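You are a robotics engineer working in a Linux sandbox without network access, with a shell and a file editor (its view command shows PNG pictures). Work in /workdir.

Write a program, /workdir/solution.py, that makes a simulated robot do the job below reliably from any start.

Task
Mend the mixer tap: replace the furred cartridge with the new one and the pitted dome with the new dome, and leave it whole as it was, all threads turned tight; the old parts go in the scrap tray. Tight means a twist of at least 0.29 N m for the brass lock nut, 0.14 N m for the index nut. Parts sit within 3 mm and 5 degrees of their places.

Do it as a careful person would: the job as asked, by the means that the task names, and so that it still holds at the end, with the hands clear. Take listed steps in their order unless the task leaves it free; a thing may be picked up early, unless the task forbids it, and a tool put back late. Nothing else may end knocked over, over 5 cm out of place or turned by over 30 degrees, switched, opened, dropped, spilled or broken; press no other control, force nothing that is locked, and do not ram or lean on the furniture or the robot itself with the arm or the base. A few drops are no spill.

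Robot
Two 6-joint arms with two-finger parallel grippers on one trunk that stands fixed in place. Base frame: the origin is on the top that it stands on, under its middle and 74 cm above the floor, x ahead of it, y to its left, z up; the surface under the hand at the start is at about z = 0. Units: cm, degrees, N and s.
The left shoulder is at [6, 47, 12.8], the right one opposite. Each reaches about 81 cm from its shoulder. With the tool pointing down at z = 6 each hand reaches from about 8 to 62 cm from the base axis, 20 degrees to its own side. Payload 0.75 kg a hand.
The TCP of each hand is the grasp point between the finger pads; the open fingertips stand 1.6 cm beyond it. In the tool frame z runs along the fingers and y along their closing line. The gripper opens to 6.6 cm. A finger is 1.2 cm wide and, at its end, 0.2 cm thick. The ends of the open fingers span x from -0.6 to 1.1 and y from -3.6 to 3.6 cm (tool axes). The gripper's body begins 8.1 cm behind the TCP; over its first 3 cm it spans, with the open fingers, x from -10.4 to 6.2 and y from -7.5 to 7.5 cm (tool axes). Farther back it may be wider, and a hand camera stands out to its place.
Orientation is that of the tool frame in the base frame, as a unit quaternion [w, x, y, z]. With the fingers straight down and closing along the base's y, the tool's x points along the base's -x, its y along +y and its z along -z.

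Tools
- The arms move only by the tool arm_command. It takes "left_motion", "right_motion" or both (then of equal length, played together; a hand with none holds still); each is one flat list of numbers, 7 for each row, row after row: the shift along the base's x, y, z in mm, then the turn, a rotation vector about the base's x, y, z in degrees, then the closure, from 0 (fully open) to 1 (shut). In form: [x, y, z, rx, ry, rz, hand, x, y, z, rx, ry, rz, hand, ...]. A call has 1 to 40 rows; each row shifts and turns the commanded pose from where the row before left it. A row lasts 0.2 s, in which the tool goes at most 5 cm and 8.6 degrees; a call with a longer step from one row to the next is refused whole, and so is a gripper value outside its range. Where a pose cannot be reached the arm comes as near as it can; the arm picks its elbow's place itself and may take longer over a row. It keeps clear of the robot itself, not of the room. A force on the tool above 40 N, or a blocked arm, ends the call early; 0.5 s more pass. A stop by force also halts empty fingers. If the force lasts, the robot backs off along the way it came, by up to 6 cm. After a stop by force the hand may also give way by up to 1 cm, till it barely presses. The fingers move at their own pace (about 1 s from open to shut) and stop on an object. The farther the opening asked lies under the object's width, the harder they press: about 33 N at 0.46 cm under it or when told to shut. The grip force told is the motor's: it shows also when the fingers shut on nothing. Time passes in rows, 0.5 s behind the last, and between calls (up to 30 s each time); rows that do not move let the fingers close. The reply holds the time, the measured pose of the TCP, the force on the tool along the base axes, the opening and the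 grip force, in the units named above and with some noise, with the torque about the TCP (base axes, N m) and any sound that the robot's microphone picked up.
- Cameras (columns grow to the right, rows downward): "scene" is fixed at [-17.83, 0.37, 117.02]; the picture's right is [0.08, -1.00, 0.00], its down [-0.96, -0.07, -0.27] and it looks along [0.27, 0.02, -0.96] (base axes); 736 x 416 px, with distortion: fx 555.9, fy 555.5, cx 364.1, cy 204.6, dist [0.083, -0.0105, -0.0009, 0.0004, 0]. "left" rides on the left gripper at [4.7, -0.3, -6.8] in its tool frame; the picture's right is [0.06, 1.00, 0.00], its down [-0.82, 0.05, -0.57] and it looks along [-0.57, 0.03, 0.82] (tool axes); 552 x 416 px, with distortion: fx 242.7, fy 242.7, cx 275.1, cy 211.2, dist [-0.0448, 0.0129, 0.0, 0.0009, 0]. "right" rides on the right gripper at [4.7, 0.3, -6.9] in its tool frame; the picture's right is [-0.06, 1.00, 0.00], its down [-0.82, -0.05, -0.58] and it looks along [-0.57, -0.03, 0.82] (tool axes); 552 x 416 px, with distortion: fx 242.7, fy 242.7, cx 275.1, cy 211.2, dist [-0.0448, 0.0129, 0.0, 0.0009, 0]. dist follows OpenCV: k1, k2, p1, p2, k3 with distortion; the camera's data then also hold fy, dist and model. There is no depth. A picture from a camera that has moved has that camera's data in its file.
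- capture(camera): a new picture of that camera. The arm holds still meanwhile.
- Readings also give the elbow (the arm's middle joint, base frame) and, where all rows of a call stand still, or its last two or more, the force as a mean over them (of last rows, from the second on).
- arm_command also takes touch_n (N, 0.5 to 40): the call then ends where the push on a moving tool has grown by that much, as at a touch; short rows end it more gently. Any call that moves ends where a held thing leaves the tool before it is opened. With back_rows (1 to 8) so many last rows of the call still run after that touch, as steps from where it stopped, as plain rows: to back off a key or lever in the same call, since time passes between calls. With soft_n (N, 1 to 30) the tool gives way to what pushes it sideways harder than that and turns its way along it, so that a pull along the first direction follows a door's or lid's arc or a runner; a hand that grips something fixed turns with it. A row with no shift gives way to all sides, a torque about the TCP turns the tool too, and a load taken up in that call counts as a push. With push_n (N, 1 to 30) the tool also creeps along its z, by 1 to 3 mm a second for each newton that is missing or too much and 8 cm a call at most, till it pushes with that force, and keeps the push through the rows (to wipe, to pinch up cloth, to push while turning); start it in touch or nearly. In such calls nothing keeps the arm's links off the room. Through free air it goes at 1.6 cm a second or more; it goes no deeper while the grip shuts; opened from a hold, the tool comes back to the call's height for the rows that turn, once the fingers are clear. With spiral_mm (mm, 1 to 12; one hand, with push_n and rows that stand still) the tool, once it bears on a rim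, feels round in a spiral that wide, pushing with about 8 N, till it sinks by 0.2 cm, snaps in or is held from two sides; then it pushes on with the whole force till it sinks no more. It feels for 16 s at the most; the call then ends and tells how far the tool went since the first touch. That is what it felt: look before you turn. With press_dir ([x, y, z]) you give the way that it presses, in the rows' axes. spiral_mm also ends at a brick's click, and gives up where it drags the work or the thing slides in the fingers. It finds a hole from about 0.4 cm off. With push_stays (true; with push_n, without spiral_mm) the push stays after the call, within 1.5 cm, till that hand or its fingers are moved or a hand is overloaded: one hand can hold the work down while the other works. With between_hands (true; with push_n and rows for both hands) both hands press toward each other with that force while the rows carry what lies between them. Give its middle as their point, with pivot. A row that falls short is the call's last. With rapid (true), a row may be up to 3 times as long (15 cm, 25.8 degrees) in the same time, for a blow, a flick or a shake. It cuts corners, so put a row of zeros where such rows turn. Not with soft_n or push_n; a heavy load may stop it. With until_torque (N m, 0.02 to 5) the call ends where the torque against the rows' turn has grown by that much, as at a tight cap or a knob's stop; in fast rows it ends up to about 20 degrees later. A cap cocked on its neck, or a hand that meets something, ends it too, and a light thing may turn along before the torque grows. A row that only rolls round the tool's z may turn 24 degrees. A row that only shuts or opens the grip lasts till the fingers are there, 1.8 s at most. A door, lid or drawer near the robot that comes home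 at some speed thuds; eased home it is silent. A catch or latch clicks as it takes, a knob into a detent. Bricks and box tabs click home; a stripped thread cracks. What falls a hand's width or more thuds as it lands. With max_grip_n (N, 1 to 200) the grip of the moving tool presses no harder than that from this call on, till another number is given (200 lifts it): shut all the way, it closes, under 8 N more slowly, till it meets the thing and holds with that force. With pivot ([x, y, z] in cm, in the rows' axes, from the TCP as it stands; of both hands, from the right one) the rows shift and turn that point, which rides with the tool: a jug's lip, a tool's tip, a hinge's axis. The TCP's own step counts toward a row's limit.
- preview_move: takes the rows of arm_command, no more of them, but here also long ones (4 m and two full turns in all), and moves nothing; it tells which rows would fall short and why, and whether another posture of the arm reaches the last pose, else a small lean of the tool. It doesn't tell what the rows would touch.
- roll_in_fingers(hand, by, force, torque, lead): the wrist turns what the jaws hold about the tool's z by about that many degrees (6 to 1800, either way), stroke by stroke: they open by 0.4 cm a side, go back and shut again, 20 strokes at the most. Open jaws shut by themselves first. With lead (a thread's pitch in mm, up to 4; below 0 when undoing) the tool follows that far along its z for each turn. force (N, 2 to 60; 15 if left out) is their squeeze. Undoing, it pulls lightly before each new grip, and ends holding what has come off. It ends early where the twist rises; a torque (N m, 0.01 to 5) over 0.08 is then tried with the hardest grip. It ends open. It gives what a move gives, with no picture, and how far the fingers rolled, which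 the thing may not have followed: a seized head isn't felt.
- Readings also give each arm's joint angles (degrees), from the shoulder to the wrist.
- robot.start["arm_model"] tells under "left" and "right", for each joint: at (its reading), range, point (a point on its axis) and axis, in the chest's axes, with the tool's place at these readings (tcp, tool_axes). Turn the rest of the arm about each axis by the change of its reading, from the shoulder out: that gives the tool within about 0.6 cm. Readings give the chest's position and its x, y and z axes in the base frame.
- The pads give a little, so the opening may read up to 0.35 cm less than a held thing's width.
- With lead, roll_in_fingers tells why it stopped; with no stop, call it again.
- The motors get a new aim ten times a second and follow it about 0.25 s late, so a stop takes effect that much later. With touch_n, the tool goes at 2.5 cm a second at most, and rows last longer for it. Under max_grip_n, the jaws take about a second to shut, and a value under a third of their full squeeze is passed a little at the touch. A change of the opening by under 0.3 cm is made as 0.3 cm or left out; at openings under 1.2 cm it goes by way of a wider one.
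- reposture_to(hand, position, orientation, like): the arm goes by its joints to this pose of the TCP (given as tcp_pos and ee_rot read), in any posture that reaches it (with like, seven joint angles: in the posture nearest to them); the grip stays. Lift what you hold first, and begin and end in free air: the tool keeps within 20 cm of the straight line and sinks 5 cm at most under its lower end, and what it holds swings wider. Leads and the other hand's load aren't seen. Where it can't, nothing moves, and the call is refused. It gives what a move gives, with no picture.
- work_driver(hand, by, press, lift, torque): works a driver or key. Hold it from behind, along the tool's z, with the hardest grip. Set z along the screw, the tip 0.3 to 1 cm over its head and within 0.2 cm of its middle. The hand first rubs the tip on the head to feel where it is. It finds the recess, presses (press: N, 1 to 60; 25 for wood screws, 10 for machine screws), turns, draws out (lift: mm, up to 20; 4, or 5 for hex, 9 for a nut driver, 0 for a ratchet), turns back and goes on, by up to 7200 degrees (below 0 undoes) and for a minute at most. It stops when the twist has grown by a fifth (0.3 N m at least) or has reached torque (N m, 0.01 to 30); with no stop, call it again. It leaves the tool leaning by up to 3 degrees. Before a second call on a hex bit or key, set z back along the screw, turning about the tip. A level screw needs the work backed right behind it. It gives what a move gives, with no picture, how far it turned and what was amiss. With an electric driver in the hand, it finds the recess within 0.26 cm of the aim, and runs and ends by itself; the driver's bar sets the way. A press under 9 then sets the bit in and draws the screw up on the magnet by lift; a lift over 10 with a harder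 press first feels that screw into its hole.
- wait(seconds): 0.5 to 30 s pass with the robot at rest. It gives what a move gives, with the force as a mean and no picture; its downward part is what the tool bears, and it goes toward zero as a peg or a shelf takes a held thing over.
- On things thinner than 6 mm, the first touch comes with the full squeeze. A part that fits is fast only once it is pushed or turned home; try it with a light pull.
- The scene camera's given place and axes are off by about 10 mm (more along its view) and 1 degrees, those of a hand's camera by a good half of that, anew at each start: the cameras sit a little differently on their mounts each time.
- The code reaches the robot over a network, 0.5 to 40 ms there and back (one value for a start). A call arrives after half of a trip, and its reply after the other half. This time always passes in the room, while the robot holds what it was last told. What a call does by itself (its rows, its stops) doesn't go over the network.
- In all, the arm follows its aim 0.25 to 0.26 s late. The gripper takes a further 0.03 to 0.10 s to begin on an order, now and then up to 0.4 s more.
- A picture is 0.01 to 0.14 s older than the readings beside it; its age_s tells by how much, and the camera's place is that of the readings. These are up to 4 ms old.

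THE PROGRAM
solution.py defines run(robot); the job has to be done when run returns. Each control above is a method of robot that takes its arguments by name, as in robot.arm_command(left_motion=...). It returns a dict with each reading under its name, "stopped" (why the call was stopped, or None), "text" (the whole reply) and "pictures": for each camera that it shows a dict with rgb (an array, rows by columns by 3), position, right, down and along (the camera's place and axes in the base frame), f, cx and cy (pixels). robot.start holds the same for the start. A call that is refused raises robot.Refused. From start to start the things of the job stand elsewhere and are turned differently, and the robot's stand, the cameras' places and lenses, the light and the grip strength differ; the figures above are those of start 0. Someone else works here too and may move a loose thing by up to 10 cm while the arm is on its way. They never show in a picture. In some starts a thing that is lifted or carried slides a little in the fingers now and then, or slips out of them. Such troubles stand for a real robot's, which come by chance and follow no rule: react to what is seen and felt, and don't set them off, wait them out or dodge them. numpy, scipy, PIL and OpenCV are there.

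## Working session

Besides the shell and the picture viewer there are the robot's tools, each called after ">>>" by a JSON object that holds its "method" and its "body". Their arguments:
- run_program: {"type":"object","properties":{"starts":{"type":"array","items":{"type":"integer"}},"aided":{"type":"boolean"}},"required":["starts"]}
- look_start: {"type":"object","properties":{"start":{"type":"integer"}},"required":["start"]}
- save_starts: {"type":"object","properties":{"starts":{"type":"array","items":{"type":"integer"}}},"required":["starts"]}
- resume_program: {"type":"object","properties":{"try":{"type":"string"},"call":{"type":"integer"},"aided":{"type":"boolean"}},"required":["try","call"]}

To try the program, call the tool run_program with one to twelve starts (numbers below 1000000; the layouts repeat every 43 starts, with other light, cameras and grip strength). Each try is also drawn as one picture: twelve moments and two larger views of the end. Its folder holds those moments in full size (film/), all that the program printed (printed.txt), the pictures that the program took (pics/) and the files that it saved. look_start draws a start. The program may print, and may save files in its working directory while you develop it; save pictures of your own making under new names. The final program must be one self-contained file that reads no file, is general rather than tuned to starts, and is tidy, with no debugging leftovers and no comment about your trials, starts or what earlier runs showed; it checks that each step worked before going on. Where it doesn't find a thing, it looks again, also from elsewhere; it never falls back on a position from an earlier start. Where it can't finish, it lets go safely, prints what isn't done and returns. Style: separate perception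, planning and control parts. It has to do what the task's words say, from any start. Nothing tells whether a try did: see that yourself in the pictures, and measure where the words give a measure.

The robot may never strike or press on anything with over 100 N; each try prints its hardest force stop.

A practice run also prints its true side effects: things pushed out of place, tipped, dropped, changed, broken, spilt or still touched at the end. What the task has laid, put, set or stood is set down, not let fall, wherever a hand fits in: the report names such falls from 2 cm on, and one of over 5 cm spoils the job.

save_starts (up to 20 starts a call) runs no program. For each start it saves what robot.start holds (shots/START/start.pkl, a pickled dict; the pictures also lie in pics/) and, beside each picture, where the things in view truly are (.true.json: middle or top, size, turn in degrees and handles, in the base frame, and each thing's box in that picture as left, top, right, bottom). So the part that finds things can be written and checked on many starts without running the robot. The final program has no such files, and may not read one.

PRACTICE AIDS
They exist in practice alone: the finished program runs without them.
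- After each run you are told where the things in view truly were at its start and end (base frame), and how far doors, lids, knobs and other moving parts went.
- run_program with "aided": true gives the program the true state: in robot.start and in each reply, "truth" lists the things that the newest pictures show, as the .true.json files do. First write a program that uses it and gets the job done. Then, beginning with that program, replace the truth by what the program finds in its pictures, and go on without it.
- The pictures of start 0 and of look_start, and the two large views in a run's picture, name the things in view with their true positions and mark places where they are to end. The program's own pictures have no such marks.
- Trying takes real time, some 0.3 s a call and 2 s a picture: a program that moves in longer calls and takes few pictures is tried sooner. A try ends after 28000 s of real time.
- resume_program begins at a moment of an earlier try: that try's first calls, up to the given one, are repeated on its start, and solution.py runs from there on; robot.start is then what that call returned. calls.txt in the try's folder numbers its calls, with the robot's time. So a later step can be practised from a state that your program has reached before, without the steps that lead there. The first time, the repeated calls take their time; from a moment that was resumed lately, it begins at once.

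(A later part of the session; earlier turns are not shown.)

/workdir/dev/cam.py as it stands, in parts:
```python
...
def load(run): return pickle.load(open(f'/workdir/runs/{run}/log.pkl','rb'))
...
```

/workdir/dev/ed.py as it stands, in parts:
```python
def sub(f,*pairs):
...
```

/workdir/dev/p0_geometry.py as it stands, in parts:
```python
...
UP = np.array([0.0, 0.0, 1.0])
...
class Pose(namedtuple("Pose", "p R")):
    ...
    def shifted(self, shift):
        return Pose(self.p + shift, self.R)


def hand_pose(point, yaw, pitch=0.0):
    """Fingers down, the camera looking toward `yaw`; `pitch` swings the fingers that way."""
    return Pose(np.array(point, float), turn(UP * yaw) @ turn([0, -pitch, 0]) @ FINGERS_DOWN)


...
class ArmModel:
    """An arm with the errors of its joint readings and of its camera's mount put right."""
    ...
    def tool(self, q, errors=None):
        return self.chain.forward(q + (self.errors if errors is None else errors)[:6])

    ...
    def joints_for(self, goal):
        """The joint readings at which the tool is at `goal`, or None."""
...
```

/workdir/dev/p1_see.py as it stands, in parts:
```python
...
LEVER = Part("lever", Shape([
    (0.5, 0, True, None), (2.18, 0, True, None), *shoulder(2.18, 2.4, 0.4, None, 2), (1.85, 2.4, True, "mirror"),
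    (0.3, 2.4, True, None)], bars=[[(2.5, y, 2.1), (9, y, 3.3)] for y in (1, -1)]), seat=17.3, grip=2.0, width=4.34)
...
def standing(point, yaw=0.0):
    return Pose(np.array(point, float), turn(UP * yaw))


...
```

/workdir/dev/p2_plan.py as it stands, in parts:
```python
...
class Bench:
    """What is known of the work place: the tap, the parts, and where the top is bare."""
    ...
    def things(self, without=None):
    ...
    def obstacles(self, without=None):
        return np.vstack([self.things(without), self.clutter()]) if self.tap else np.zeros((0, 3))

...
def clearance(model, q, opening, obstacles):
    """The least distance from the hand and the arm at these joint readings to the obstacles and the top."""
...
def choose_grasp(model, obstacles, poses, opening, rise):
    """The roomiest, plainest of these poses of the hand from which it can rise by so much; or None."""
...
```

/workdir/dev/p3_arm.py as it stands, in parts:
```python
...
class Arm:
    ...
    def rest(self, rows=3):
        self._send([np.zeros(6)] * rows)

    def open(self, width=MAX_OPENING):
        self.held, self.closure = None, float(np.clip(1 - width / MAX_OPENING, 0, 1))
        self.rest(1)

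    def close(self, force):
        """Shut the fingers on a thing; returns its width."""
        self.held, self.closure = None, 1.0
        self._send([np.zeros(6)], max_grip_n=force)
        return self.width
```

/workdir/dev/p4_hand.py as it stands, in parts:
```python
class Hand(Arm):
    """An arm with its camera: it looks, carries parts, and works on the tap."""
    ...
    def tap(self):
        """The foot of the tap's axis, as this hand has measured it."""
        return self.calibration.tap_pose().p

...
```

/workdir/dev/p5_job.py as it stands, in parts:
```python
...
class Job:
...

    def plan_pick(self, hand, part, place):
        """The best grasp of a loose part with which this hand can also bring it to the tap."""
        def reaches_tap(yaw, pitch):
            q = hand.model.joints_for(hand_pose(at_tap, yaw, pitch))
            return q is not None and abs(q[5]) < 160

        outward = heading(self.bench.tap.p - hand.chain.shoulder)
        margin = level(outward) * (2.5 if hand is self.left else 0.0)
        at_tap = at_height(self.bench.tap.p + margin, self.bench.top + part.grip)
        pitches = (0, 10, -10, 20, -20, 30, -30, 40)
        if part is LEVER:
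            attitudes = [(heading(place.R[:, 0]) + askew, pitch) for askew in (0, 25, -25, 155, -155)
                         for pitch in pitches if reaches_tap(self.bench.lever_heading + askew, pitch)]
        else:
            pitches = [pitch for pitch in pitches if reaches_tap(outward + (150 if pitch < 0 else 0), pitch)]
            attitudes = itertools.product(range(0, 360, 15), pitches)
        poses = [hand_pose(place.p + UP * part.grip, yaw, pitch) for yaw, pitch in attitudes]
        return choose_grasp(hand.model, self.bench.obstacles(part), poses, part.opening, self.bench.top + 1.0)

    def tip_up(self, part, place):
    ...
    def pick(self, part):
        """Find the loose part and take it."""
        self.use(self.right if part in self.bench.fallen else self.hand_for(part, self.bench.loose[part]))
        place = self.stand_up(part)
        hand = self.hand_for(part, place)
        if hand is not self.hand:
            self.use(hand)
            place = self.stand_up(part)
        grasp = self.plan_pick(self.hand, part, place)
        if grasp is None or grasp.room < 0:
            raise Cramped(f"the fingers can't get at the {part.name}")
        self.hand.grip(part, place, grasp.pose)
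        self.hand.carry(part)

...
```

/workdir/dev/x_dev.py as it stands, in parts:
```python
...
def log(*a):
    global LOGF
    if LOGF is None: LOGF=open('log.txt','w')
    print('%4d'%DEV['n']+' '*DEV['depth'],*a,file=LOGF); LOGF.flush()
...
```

View /workdir/runs/081_start426/map.png

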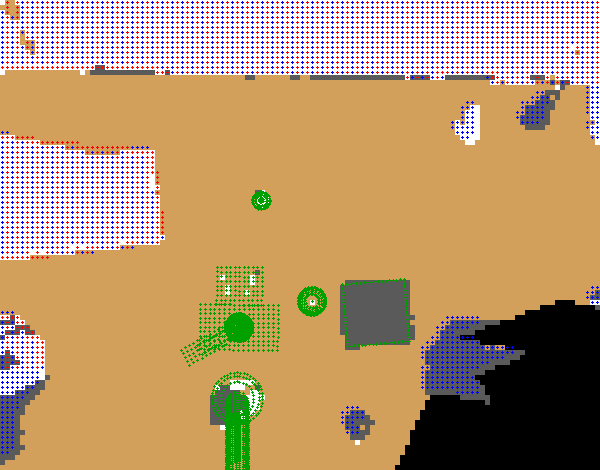

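```bash
cd /workdir/dev; cat p3_arm.py
```

```text
# ======================================================================================
# Control
# ======================================================================================


class Arm:
    """Moves one arm in the calibrated frame.

    A joint follows its aim only outside a window of friction and sag. The arm keeps track of
    the aim, learns the edges of each window, and aims past the goal by the edge it moves on.
    """

    WINDOWS = [[-0.3, -1.7, -1.1, -0.12, -0.25, -0.4], [0.25, -0.5, 0.1, 0.12, 0.1, 0.35]]
    DOUBT = np.array([0.8, 1.5, 1.5, 0.8, 1.0, 1.0])  # how far the true edges may lie from those
    GIVE = np.array([0.18, 0.18, 0.17, 2.0, 2.0, 2.0])  # degrees for each N m
    ROWS_PER_CALL, ROLL_PER_ROW = 40, 23.5

    def __init__(self, robot, side, model):
        self.robot, self.side, self.model, self.chain = robot, side, model, model.chain
        self.edges = np.array(self.WINDOWS)
        self.held, self.heard = None, []
        self._read(robot.start)
        self.closure = float(np.clip(1 - self.width / MAX_OPENING, 0, 1))
        self.aim, self.anchored = self.q + self.edges.mean(0), False

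    # --- readings ---

    def _read(self, reply):
        self.heard += [sound for line in reply["text"].splitlines() if line.startswith("heard:")
                       for sound in line[6:].replace(",", " ").split()]
        self.q = self.chain.joints_in(reply)
        self.width = reply[self.side + "_grip_width"]
        self.force = np.array(reply[self.side + "_wrist_force"])
        self.torque = np.array(reply[self.side + "_wrist_torque"])

    @property
    def pose(self):
        return self.model.tool(self.q)

    @property
    def stretched(self):
        """A nearly straight arm takes longer to follow its aim, and is stiffer."""
        return self.aim[2] < 50

    @property
    def twist(self):
        """The torque that the hand exerts about its own axis, joint friction included."""
        return float(-self.torque @ self.chain.forward(self.q).R[:, 2])

    def steady_twist(self):
        readings = [self.twist]
        for _ in range(2):
            self.rest(1)
            readings.append(self.twist)
        return float(np.mean(readings))

    def _call(self, name, **arguments):
        try:
            reply = getattr(self.robot, name)(**arguments)
        except self.robot.Refused as refusal:
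            self.aim, self.anchored = self.q + self.edges.mean(0), False
            raise Trouble(f"the robot refused a move ({refusal})") from None
        self._read(reply)
        stopped = reply["stopped"] or "commanded pose is now" in reply["text"] or "out of reach" in reply["text"]
        if stopped:  # the robot has dropped its aim
            self.aim, self.anchored = self.q.copy(), False
        if self.held is not None and self.width < self.held - 0.45:
            self.held = None
            raise Trouble("the part left the fingers")
        if stopped and "robot's body" in reply["text"]:
            raise Barred("the hand came too near the mast")
        if stopped:
            raise Stopped("the arm was stopped on its way")

    def _send(self, rows, **options):
        for first in range(0, len(rows), self.ROWS_PER_CALL):
            motion = [float(v) for row in rows[first:first + self.ROWS_PER_CALL] for v in (*row, self.closure)]
            self._call("arm_command", **{self.side + "_motion": motion}, **options)

    def _follow(self, aims):
        """Lead the aim through these joint angles, one row each where the row limits allow."""
        rows, q, pose = [], self.aim, self.chain.forward(self.aim)
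        for aim in aims:
            end = self.chain.forward(aim)
            length = max(np.linalg.norm(end.p - pose.p) / 4.5, np.linalg.norm(rotvec_of(end.R @ pose.R.T)) / 8.2)
            for joints in np.linspace(q, aim, int(length) + 2)[1:]:
                step = self.chain.forward(joints)
                rows.append(np.r_[(step.p - pose.p) * 10, rotvec_of(step.R @ pose.R.T)])
                pose = step
            q = aim
        self.aim = np.array(q)
        self._send(rows + [np.zeros(6)] * (2 if self.stretched else 0))

    def anchor(self):
        """In free air: give the robot an absolute aim, so that it is known exactly again."""
        self.edges = np.array(self.WINDOWS)
        self.edges[:, 1] += 0.03 * (45 - np.linalg.norm((self.pose.p - self.chain.shoulder)[:2]))
        aim = self.q + self.edges.mean(0)
        aim[2] = max(aim[2], Chain.STRAIGHT_ELBOW)
        pose = self.chain.forward(aim)
        x, y, z, w = Rotation.from_matrix(pose.R).as_quat().tolist()
        self.aim, self.anchored = aim, True
        self._call("reposture_to", hand=self.side, position=(pose.p - self.chain.shifted).tolist(),
                   orientation=[w, x, y, z], like=np.insert(aim * self.chain.signs, 2, 0.0).tolist())

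    # --- moves ---

    def travel(self, path):
        """Run through these joint readings, each joint aimed on the edge that it moves on."""
        lag, last, aims = self.aim - self.q, self.q, []
        ways = np.zeros(6)
        for q in path:
            moving = np.abs(q - last) > 0.04
            if not aims:
                moving &= np.abs(path[min(2, len(path) - 1)] - last) > 0.07
            ways = np.where(moving, np.sign(q - last), ways)
            lag = np.where(moving, np.where(ways > 0, self.edges[1], self.edges[0]), lag)
            if not aims:
                aims.append(last + lag)
            last = np.where(moving, q, last)
            aims.append(last + lag)
        before = self.q
        self._follow(aims)
        self._learn(ways, self.q - before)

    def _learn(self, ways, moved):
        if min(self.q[2], self.aim[2]) < Chain.BENT_ELBOW - 4:  # there the joints part from the aim for other reasons
            return
        lag = self.aim - self.q
        for joint in np.flatnonzero(ways):
            side = int(ways[joint] > 0)
            change = np.clip(lag[joint] - self.edges[side, joint], -0.8, 0.8)
            if abs(moved[joint]) > 0.1 or change * ways[joint] > 0:
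                self.edges[side, joint] += 0.7 * change
            if abs(moved[joint]) > 4 and joint in (1, 2):
                self.edges[1 - side, joint] += 0.5 * change
        self.edges = self.WINDOWS + np.clip(self.edges - self.WINDOWS, -self.DOUBT, self.DOUBT)

    def glide(self, goal, step=3.0):
        """Move the tool to `goal` along a straight line, `step` cm to a row."""
        path = self.model.line(self.q, goal, step)
        if path is None:
            raise Trouble("a pose is out of reach")
        try:
            self.travel(path)
        except Barred:  # step away from the mast, or the next move would be barred as well
            self.press(level(heading(self.pose.p - MAST_PLACE)) * 1.5)
            raise

    def error(self, goal, point=(0, 0, 0)):
        return goal.to_world(point) - self.pose.to_world(point)

    def settle(self, goal, point=(0, 0, 0), within=0.04):
        """Bring a point of the tool to where it is at `goal`; the last bit with the wrist alone.

        Friction makes the joints move in jerks, so the longer it takes, the more is let pass."""
        for slack in np.maximum(1.0, np.linspace(0.4, 3.4, 21)):
            error = self.error(goal, point)
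            aside, lean = np.linalg.norm(error[:2]), np.linalg.norm(rotvec_of(goal.R @ self.pose.R.T)[:2])
            if aside > max(0.3, within * slack) or abs(error[2]) > 0.25 * slack or lean > 1.2 * slack:
                self.glide(goal, step=1.0)
            elif aside > within * slack:
                self.nudge(error, point)
            else:
                return
        raise Trouble("the hand doesn't come to its place")

    def nudge(self, shift, point=(0, 0, 0)):
        """Shift a point of the tool sideways by a little, with the two light wrist joints."""
        pose, points, axes = self.chain.links(self.q + self.model.offsets)
        jacobian = np.cross(axes[3:5], pose.to_world(point) - points[3:5])[:, :2].T
        q = self.q.copy()
        q[3:5] += np.clip(np.degrees(np.linalg.lstsq(jacobian, shift[:2], rcond=None)[0]), -1.5, 1.5)
        self.travel([q])

    def lean(self, goal, force):
        """Aim at `goal` while the tool also presses down with about `force` (below 0: pulls up)."""
        q = self.chain.inverse(goal, self.q + self.model.offsets)
        if q is None:
            raise Trouble("a pose is out of reach")
        pose, points, axes = self.chain.links(q)
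        torques = np.cross(axes, (pose.p - points) / 100) @ (-UP * force)
        q -= self.model.offsets
        way = np.clip((q - self.q) / 0.1 + torques / 2, -1, 1)
        lag = self.edges.mean(0) + way * (self.edges[1] - self.edges[0]) / 2
        self.anchored = False
        self._follow([(self.aim + q + lag + self.GIVE * torques) / 2, q + lag + self.GIVE * torques])

    def slide(self, goal, limit, step=0.3, until=None):
        """Go straight down or up to `goal` with at most `limit` N, or `until` that sound; returns the shortfall."""
        way = np.sign(goal.p[2] - self.pose.p[2])
        force = 0.0
        for _ in range(80):
            z, before = self.pose.p[2], self.q
            left = (goal.p[2] - z) * way
            if left < 0.05 or until in self.heard:
                break
            ahead = min(step, left)
            try:
                self.lean(Pose(at_height(goal.p, z + way * ahead), goal.R), -way * force)
            except Stopped:
                break
            gone = (self.pose.p[2] - z) * way
            if gone < 0.15 * ahead + 0.01 and (-way * self.force[2] - 3.0 > limit or force > 1.6 * limit):
                break
            if force == 0 and gone > 0.8 * ahead:
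                self._learn(np.sign(self.q - before) * (np.abs(self.q - before) > 0.15), self.q - before)
            elif gone > ahead + 0.3:
                force = 0.0
            else:
                force = max(0.0, force + np.clip(3.0 * (1 - gone / ahead), -8.0, 0.25 * limit + 0.5))
        return (goal.p[2] - self.pose.p[2]) * way

    def relax(self):
        """Stop pressing or pulling; a stop by the robot does that just as well."""
        with suppress(Stopped):
            self._follow([(self.aim + self.q + self.edges.mean(0)) / 2, self.q + self.edges.mean(0)])

    def press(self, shift):
        """Move the aim itself, which sets the force on whatever the tool bears against."""
        pose, rows = self.chain.forward(self.aim), int(np.linalg.norm(shift) / 0.25) + 1
        aims = [self.aim]
        for k in range(1, rows + 1):
            aims.append(self.chain.inverse(pose.shifted(np.asarray(shift) * k / rows), aims[-1]))
            if aims[-1] is None:
                raise Trouble("a pose is out of reach")
        self.anchored = False
        self._follow(aims[1:])

    def roll(self, angle):
        """Turn about the tool's own axis; positive is clockwise as the hand sees it."""
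        rows = int(np.ceil(abs(angle) / self.ROLL_PER_ROW))
        axis = self.chain.forward(self.aim).R[:, 2]
        self.aim = self.aim + np.r_[np.zeros(5), angle]
        self._send([np.r_[0, 0, 0, axis * angle / rows]] * rows)

    def rest(self, rows=3):
        self._send([np.zeros(6)] * rows)

    def open(self, width=MAX_OPENING):
        self.held, self.closure = None, float(np.clip(1 - width / MAX_OPENING, 0, 1))
        self.rest(1)

    def close(self, force):
        """Shut the fingers on a thing; returns its width."""
        self.held, self.closure = None, 1.0
        self._send([np.zeros(6)], max_grip_n=force)
        return self.width
```

```bash
cd /workdir/dev; ./mk.sh p0_geometry.py p1_see.py p2_plan.py p3_arm.py p4_hand.py p5_job.py; cp ../solution.py /tmp/sol5.py; cp ../solution_v4.py ../solution.py; cat > /tmp/chk3.py <<'E'
import sys,pickle,json,os; sys.path.insert(0,'/tmp')
from sol5 import *
d=pickle.load(open('/workdir/runs/081_start426/meta.pkl','rb'))
m=ArmModel(d['start'],'right'); m.errors=d['errors']
b=Bench(); b.tap=standing(d['tap'],-1); b.lever_heading=120; b.mounted=b.mounted[:3]
place=standing((22.5,8.94,-0.16),33); obs=b.things()
for a in (0,15,25,35,-15,-25,-35,145,155,165,180,-165,-155,-145):
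    row=[]
    for p in (0,10,-10,20,-20,30,-30,40):
        pose=hand_pose(place.p+UP*2,33+a,p); q=m.joints_for(pose)
        row.append('    -     ' if q is None else '%4.1f/%4.1f%s'%(clearance(m,q,LEVER.opening,obs),clearance(m,q,LEVER.width+1,obs),' ' if m.joints_for(pose.shifted(UP*(b.top+1))) is not None else '*'))
    print('%5d'%a,*row)
E
python3 /tmp/chk3.py
```

```text
    0  0.7/ 0.9*  0.5/ 0.5*     -      -1.6/-1.6*     -      -3.6/-3.6      -      -3.3/-3.3 
   15  1.1/ 1.3*  1.0/ 0.9*     -      -0.7/-0.7      -      -2.8/-2.8      -      -3.9/-3.9 
   25  1.0/ 0.9*  0.5/ 0.3*     -      -0.1/-0.1      -      -1.8/-1.8      -      -3.8/-3.8 
   35  0.7/ 0.7*  0.2/ 0.2*     -      -0.3/-0.3      -      -1.6/-1.6      -      -2.1/-2.1 
  -15  0.4/ 0.7*  0.0/ 0.0*     -      -1.9/-1.9*     -      -2.2/-2.2      -      -1.5/-1.5 
  -25  0.5/ 0.8* -0.2/-0.2*  0.5/ 0.8* -2.0/-2.0*     -      -1.7/-1.7*     -      -1.5/-1.5 
  -35  0.6/ 0.9* -0.5/-0.5*  0.6/ 0.9* -2.2/-2.2*     -      -1.5/-1.5*     -      -1.3/-1.3*
  145  0.1/ 0.1*  0.6/ 0.9* -1.3/-1.3*     -      -2.2/-2.2*     -      -1.5/-1.5*     -     
  155  0.1/ 0.1*  0.5/ 0.9* -1.2/-1.2*     -      -2.0/-2.0*     -      -1.7/-1.7*     -     
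  165  0.1/ 0.1*     -      -1.3/-1.3*     -      -1.9/-1.9*     -      -2.2/-2.2      -     
  180 -1.3/-1.3*     -      -1.3/-1.3*     -      -1.6/-1.6*     -      -3.6/-3.6      -     
 -165 -1.3/-1.3*     -      -1.3/-1.3*     -      -1.3/-1.3      -      -2.8/-2.8      -     
 -155 -1.2/-1.2*     -      -1.2/-1.2*     -      -1.3/-1.3      -      -1.8/-1.8      -     
 -145     -          -          -          -      -1.0/-1.0*     -      -1.6/-1.6      -     
```

```bash
cd /workdir/runs; for f in $(grep -l "part left the fingers" */log.txt); do d=$(dirname $f); grep "TROUBLE.*part left the fingers" $f | while read l; do n=$(echo $l | awk '{print $1}'); part=$(awk -v n=$n '$1<=n && /> (remove|discard|install) /{p=$3" "$4" "$5} END{print p}' $f); a=$(awk -v n=$n '$1<n{l=$0} $1==n{print l; print $0}' $d/steps.txt | sed 's/ j6.*//; s/  */ /g' | cut -d' ' -f3- | tr '\n' ' '); tap=$(grep " TAP " $f | sed 's/.*TAP \(\[[^]]*\]\).*/\1/; s/  */ /g'); echo "$d $part tap $tap | $a | $(tail -1 $d/printed.txt | cut -c1-17)"; done; done | tail -45 | cut -c1-230
```

```text
038_start36 remove index nut tap [19.01 -0.32 0. ] | set_down/go/glide/travel [ 35.94 -14.86 24.81] set_down/go/glide/travel [ 35.79 -14.96 11.79]  | Stopped: the inde
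039_start3 remove index nut tap [18.89 -4.94 0. ] | set_down/go/glide/travel [ 16.16 -23.05 24.69] set_down/go/glide/travel [ 16.05 -23. 7.88]  | Stopped: the inde
039_start7 remove lever  tap [23.94 -0.05 0. ] | detach/rises/slide/lean [23.97 -0.02 21.02] carry/carry/glide/travel [23.6 -0.01 24.14]  | Stopped: the leve
040_start7 remove lever  tap [23.97 -0.05 0. ] | set_down/go/glide/travel [ 46.9 -28.87 24.15] set_down/go/glide/travel [ 46.95 -28.88 14.54]  | Stopped: the furr
041_start3 remove lever  tap [18.9 -4.97 0. ] | inspect/look/picture/rest [ 7.21 -18.61 5.86] look_at/go/glide/travel [ 7.12 -18.5 13.25]  | The tap is mended
042_start10 remove index nut tap [23.97 -0.05 0. ] | grip/_come_down_and_shut/shut_on/close [ 18.47 -16.5 1.92] carry/carry/glide/travel [ 18.51 -16.41 4.39]  | The tap is mended
042_start2 remove index nut tap [24.1 0.09 0. ] | set_down/go/glide/travel [ 35.98 -14.93 24.18] set_down/go/glide/travel [ 35.96 -15.14 10.4 ]  | Stopped: the leve
042_start3 remove lever  tap [18.91 -4.91 0. ] | set_down/go/glide/travel [ 7.24 -18.98 24.24] set_down/go/glide/travel [ 7.01 -19.12 5.92]  | The tap is mended
042_start7 remove lever  tap [23.95 -0.02 0. ] | carry/carry/glide/travel [23.97 -0.02 23.14] inspect/look/picture/rest [23.95 -0.07 23.29]  | Stopped: the leve
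043_start0 remove lever  tap [19.07 -5.27 0. ] | set_down/go/glide/travel [ 40.21 -24.89 24.17] set_down/go/glide/travel [ 40.09 -24.91 11.15]  | In bringing the h
043_start12 remove index nut tap [28.88 -5.05 0. ] | unscrew/rises/slide/lean [29.04 -4.99 23.27] unscrew/rises/slide/lean [29.02 -5.02 23.3 ]  | The tap is mended
043_start12 remove lever  tap [28.88 -5.05 0. ] | set_down/go/glide/travel [ 7.98 -16.93 24.2 ] set_down/go/glide/travel [ 7.86 -17.07 18.68]  | The tap is mended
043_start12 remove lock nut tap [28.88 -5.05 0. ] | unscrew/rises/slide/lean [28.85 -4.95 17.51] carry/carry/glide/travel [28.87 -4.99 23.98]  | The tap is mended
043_start12 discard furred cartridge tap [28.88 -5.05 0. ] | detach/rises/slide/lean [28.87 -5.1 17.26] detach/rises/slide/lean [28.94 -4.98 19.88]  | The tap is mended
044_start10 remove index nut tap [24.1 -0.08 0. ] | pick/grip/shut_on/close [ 12.72 -10.41 1.68] carry/carry/glide/travel [ 12.73 -10.03 5.93]  | In bringing the h
044_start2 remove index nut tap [23.95 0.15 0. ] | set_down/go/glide/travel [ 36.11 -15.11 24.43] set_down/go/glide/travel [ 36.19 -14.97 9.74]  | In bringing the h
044_start2 remove index nut tap [23.95 0.15 0. ] | stand_up/grip/shut_on/close [ 33.91 -16.81 1.7 ] carry/carry/glide/travel [ 33.82 -16.91 4.1 ]  | In bringing the h
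046_start106 remove lever  tap [28.94 -4.43 0. ] | look_at/look/picture/rest [ 20.93 -19.82 24.06] set_down/go/glide/travel [ 7.55 -17.22 24. ]  | The tap is mended
046_start106 remove lock nut tap [28.94 -4.43 0. ] | unscrew/rises/slide/lean [28.76 -4.45 18.03] carry/carry/glide/travel [28.76 -4.37 21.87]  | The tap is mended
046_start106 discard furred cartridge tap [28.94 -4.43 0. ] | look_at/go/glide/travel [28.92 -4.45 23.94] <genexpr>/look_at/go/anchor [28.83 -4.42 23.99]  | The tap is mended
046_start108 install index nut tap [24.1 -0.01 0. ] | detach/rises/slide/lean [24.26 -0.06 22.93] detach/rises/slide/lean [24.82 -1.05 27.74]  | The tap is mended
046_start108 install index nut tap [24.1 -0.01 0. ] | detach/rises/slide/lean [24.04 0.02 22.04] detach/rises/slide/lean [24.34 -0.46 26.29]  | The tap is mended
046_start111 install lock nut tap [28.92 -5.29 0. ] | pick/grip/shut_on/close [ 18.06 -19.91 2.84] carry/carry/glide/travel [ 18.12 -19.85 6.38]  | The tap is mended
049_start109 discard furred cartridge tap [18.89 0.79 0. ] | detach/rises/slide/lean [18.87 0.64 16.43] detach/rises/slide/lean [18.87 0.66 19.01]  | The tap is mended
049_start142 install new cartridge tap [34.08 -3.82 0. ] | inspect/look/picture/rest [32.36 11.1 9.19] lower_onto_tap/go/glide/travel [32.36 11.12 17.91]  | The tap is mended
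049_start152 remove index nut tap [18.9 0.77 0. ] | unscrew/rises/slide/lean [18.87 1. 23.43] unscrew/rises/slide/lean [18.87 0.89 24.15]  | Stopped: the arm 
050_start142 install lever  tap [34.07 -3.8 0. ] | pick/grip/shut_on/close [ 8.03 -20.07 1.85] carry/carry/glide/travel [ 8.01 -19.8 6.31]  | The tap is mended
050_start153 remove lever  tap [19.02 -5.1 0. ] | detach/rises/slide/lean [19.01 -5.14 21.13] carry/carry/glide/travel [18.95 -5.18 23. ]  | The tap is mended
050_start156 discard furred cartridge tap [19.02 -5.12 0. ] | detach/rises/slide/lean [19.07 -4.91 19.62] detach/rises/slide/lean [19.07 -4.9 19.67]  | The tap is mended
050_start156 install new cartridge tap [19.02 -5.12 0. ] | pick/grip/shut_on/close [ 9.33 -1.74 5.52] carry/carry/glide/travel [ 9.24 -1.73 9.02]  | The tap is mended
050_start156 install lock nut tap [19.02 -5.12 0. ] | pick/grip/shut_on/close [ 40.1 -26.88 2.42] carry/carry/glide/travel [ 40.18 -26.8 6.54]  | The tap is mended
052_start228 install lever  tap [34.03 -3.75 0. ] | pick/grip/shut_on/close [ 8.05 -19.83 1.75] carry/carry/glide/travel [ 8.12 -19.68 5.21]  | The tap is mended
052_start235 remove lock nut tap [28.91 -4.43 0. ] | unscrew/rises/slide/lean [28.86 -4.47 17.83] carry/carry/glide/travel [28.84 -4.44 21.32]  | The tap is mended
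053_start239 install lock nut tap [18.98 -5.1 0. ] | inspect/look/picture/rest [ 31.04 -43.06 6.41] lower_onto_tap/go/glide/travel [ 31.06 -43.14 13.76]  | The tap is mended
053_start249 remove index nut tap [24.02 -0.37 0. ] | set_down/go/glide/travel [ 28.82 -37.07 24.7 ] set_down/go/glide/travel [ 28.68 -37.1 14.66]  | The tap is mended
054_start251 install lock nut tap [19.01 -0.32 0. ] | pick/grip/shut_on/close [ 31.14 -36.02 2.5 ] carry/carry/glide/travel [ 31.52 -35.99 6.17]  | The tap is mended
055_start260 discard furred cartridge tap [24.03 0.1 0. ] | detach/rises/slide/lean [24.1 0.07 16.85] detach/rises/slide/lean [24.12 0.3 18.89]  | The tap is mended
055_start260 install lever  tap [24.03 0.1 0. ] | pick/grip/shut_on/close [ 48.99 -33.9 2.06] carry/carry/glide/travel [ 49.18 -33.85 6.12]  | The tap is mended
055_start314 remove lock nut tap [34.05 -3.81 0. ] | park/look_at/go/anchor [34.19 -3.62 25.03] look_at/go/glide/travel [26.65 -7.68 25.02]  | The tap is mended
057_start411 install new cartridge tap [19.09 -5.17 0. ] | pick/grip/shut_on/close [ 18.17 -18.61 5.44] carry/carry/glide/travel [ 18.27 -18.59 7.99]  | The tap is mended
065_start368 remove lock nut tap [19. -5.17 0. ] | unscrew/rises/slide/lean [19.05 -5.06 18.2 ] carry/carry/glide/travel [19.01 -5.06 21.11]  | The tap is mended
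065_start402 remove lock nut tap [29.06 -4.71 0. ] | unscrew/rises/slide/lean [29.03 -4.74 17.8 ] unscrew/rises/slide/lean [29.03 -4.7 18.35]  | The tap is mended
065_start402 install lock nut tap [29.06 -4.71 0. ] | inspect/look/picture/rest [ 37.25 -21.8 6.6 ] lower_onto_tap/go/glide/travel [ 37.17 -21.89 24.79]  | The tap is mended
065_start411 install lock nut tap [19.04 -5.13 0. ] | inspect/look/picture/rest [ 44.29 -41.09 6.41] lower_onto_tap/go/glide/travel [ 44.48 -41.05 13.89]  | The tap is mended
078_start428 install new cartridge tap [24.03 -0.13 0. ] | pick/grip/shut_on/close [ 21.77 -15.08 5.33] carry/carry/glide/travel [ 21.84 -15.03 8.38]  | The tap is mendedawk: fatal: cannot open file `029_start0/steps.txt' for reading: No such file or directory
awk: fatal: cannot open file `029_start12/steps.txt' for reading: No such file or directory
```

```bash
cd /workdir/dev; cat > /tmp/e.py <<'E'
import sys; sys.path.insert(0,'/workdir/dev')
from ed import sub
sub('p5_job.py',('''    def plan_pick(self, hand, part, place):
        """The best grasp of a loose part with which this hand can also bring it to the tap."""
''','''    def plan_pick(self, hand, part, place, tilting=False):
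        """The best grasp of a loose part with which this hand can also bring it to the tap.

        With `tilting`, the hand may have to swing its fingers outward on the way up."""
'''),('''        return choose_grasp(hand.model, self.bench.obstacles(part), poses, part.opening, self.bench.top + 1.0)
''','''        rise = hand.HOVER if tilting else self.bench.top + 1.0
        return choose_grasp(hand.model, self.bench.obstacles(part), poses, part.opening, rise)
'''),('''        grasp = self.plan_pick(self.hand, part, place)
        if grasp is None or grasp.room < 0:
''','''        grasps = (self.plan_pick(self.hand, part, place, tilting) for tilting in (False, True))
        grasp = next((grasp for grasp in grasps if grasp and grasp.room >= 0), None)
        if grasp is None:
'''))
E
python3 /tmp/e.py
cat > x_slip.py <<'E'

SRNG=np.random.default_rng(int(os.getcwd().split('start')[-1])*7+int(os.path.basename(os.getcwd())[:3]))
_carry2=Hand.carry
def carry2(s,part):
    DEV['slip']=None; r=_carry2(s,part)
    n=DEV.setdefault('slips',[])
    if len(n)<4 and n.count(part)<1 and SRNG.uniform()<0.42: DEV['slip']=SRNG.uniform(2,52)
    return r
Hand.carry=carry2
_travel=Hand.travel
def travel(s,path):
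    if s.part and s.held and DEV.get('slip'):
        p=s.pose.p
        for k,q in enumerate(path):
            n=s.model.tool(q).p; DEV['slip']-=np.linalg.norm(n-p); p=n
            if DEV['slip']<=0:
                DEV['slip']=None; DEV['slips'].append(s.part); _travel(s,path[:k+1]); log('SLIP',s.part.name,s.foot,'from tap',(s.foot-s.tap)[:2])
                held=s.held; s.open(min(6.6,s.width+0.9)); s.rest(4); s.close(30); s.held=held; s.rest(1); log('NOT SLIPPED'); return _travel(s,path[k:])
    return _travel(s,path)
Hand.travel=travel
E
./mk.sh p0_geometry.py p1_see.py p2_plan.py p3_arm.py p4_hand.py p5_job.py x_dev.py x_slip.py
```

```text
(no output)
```

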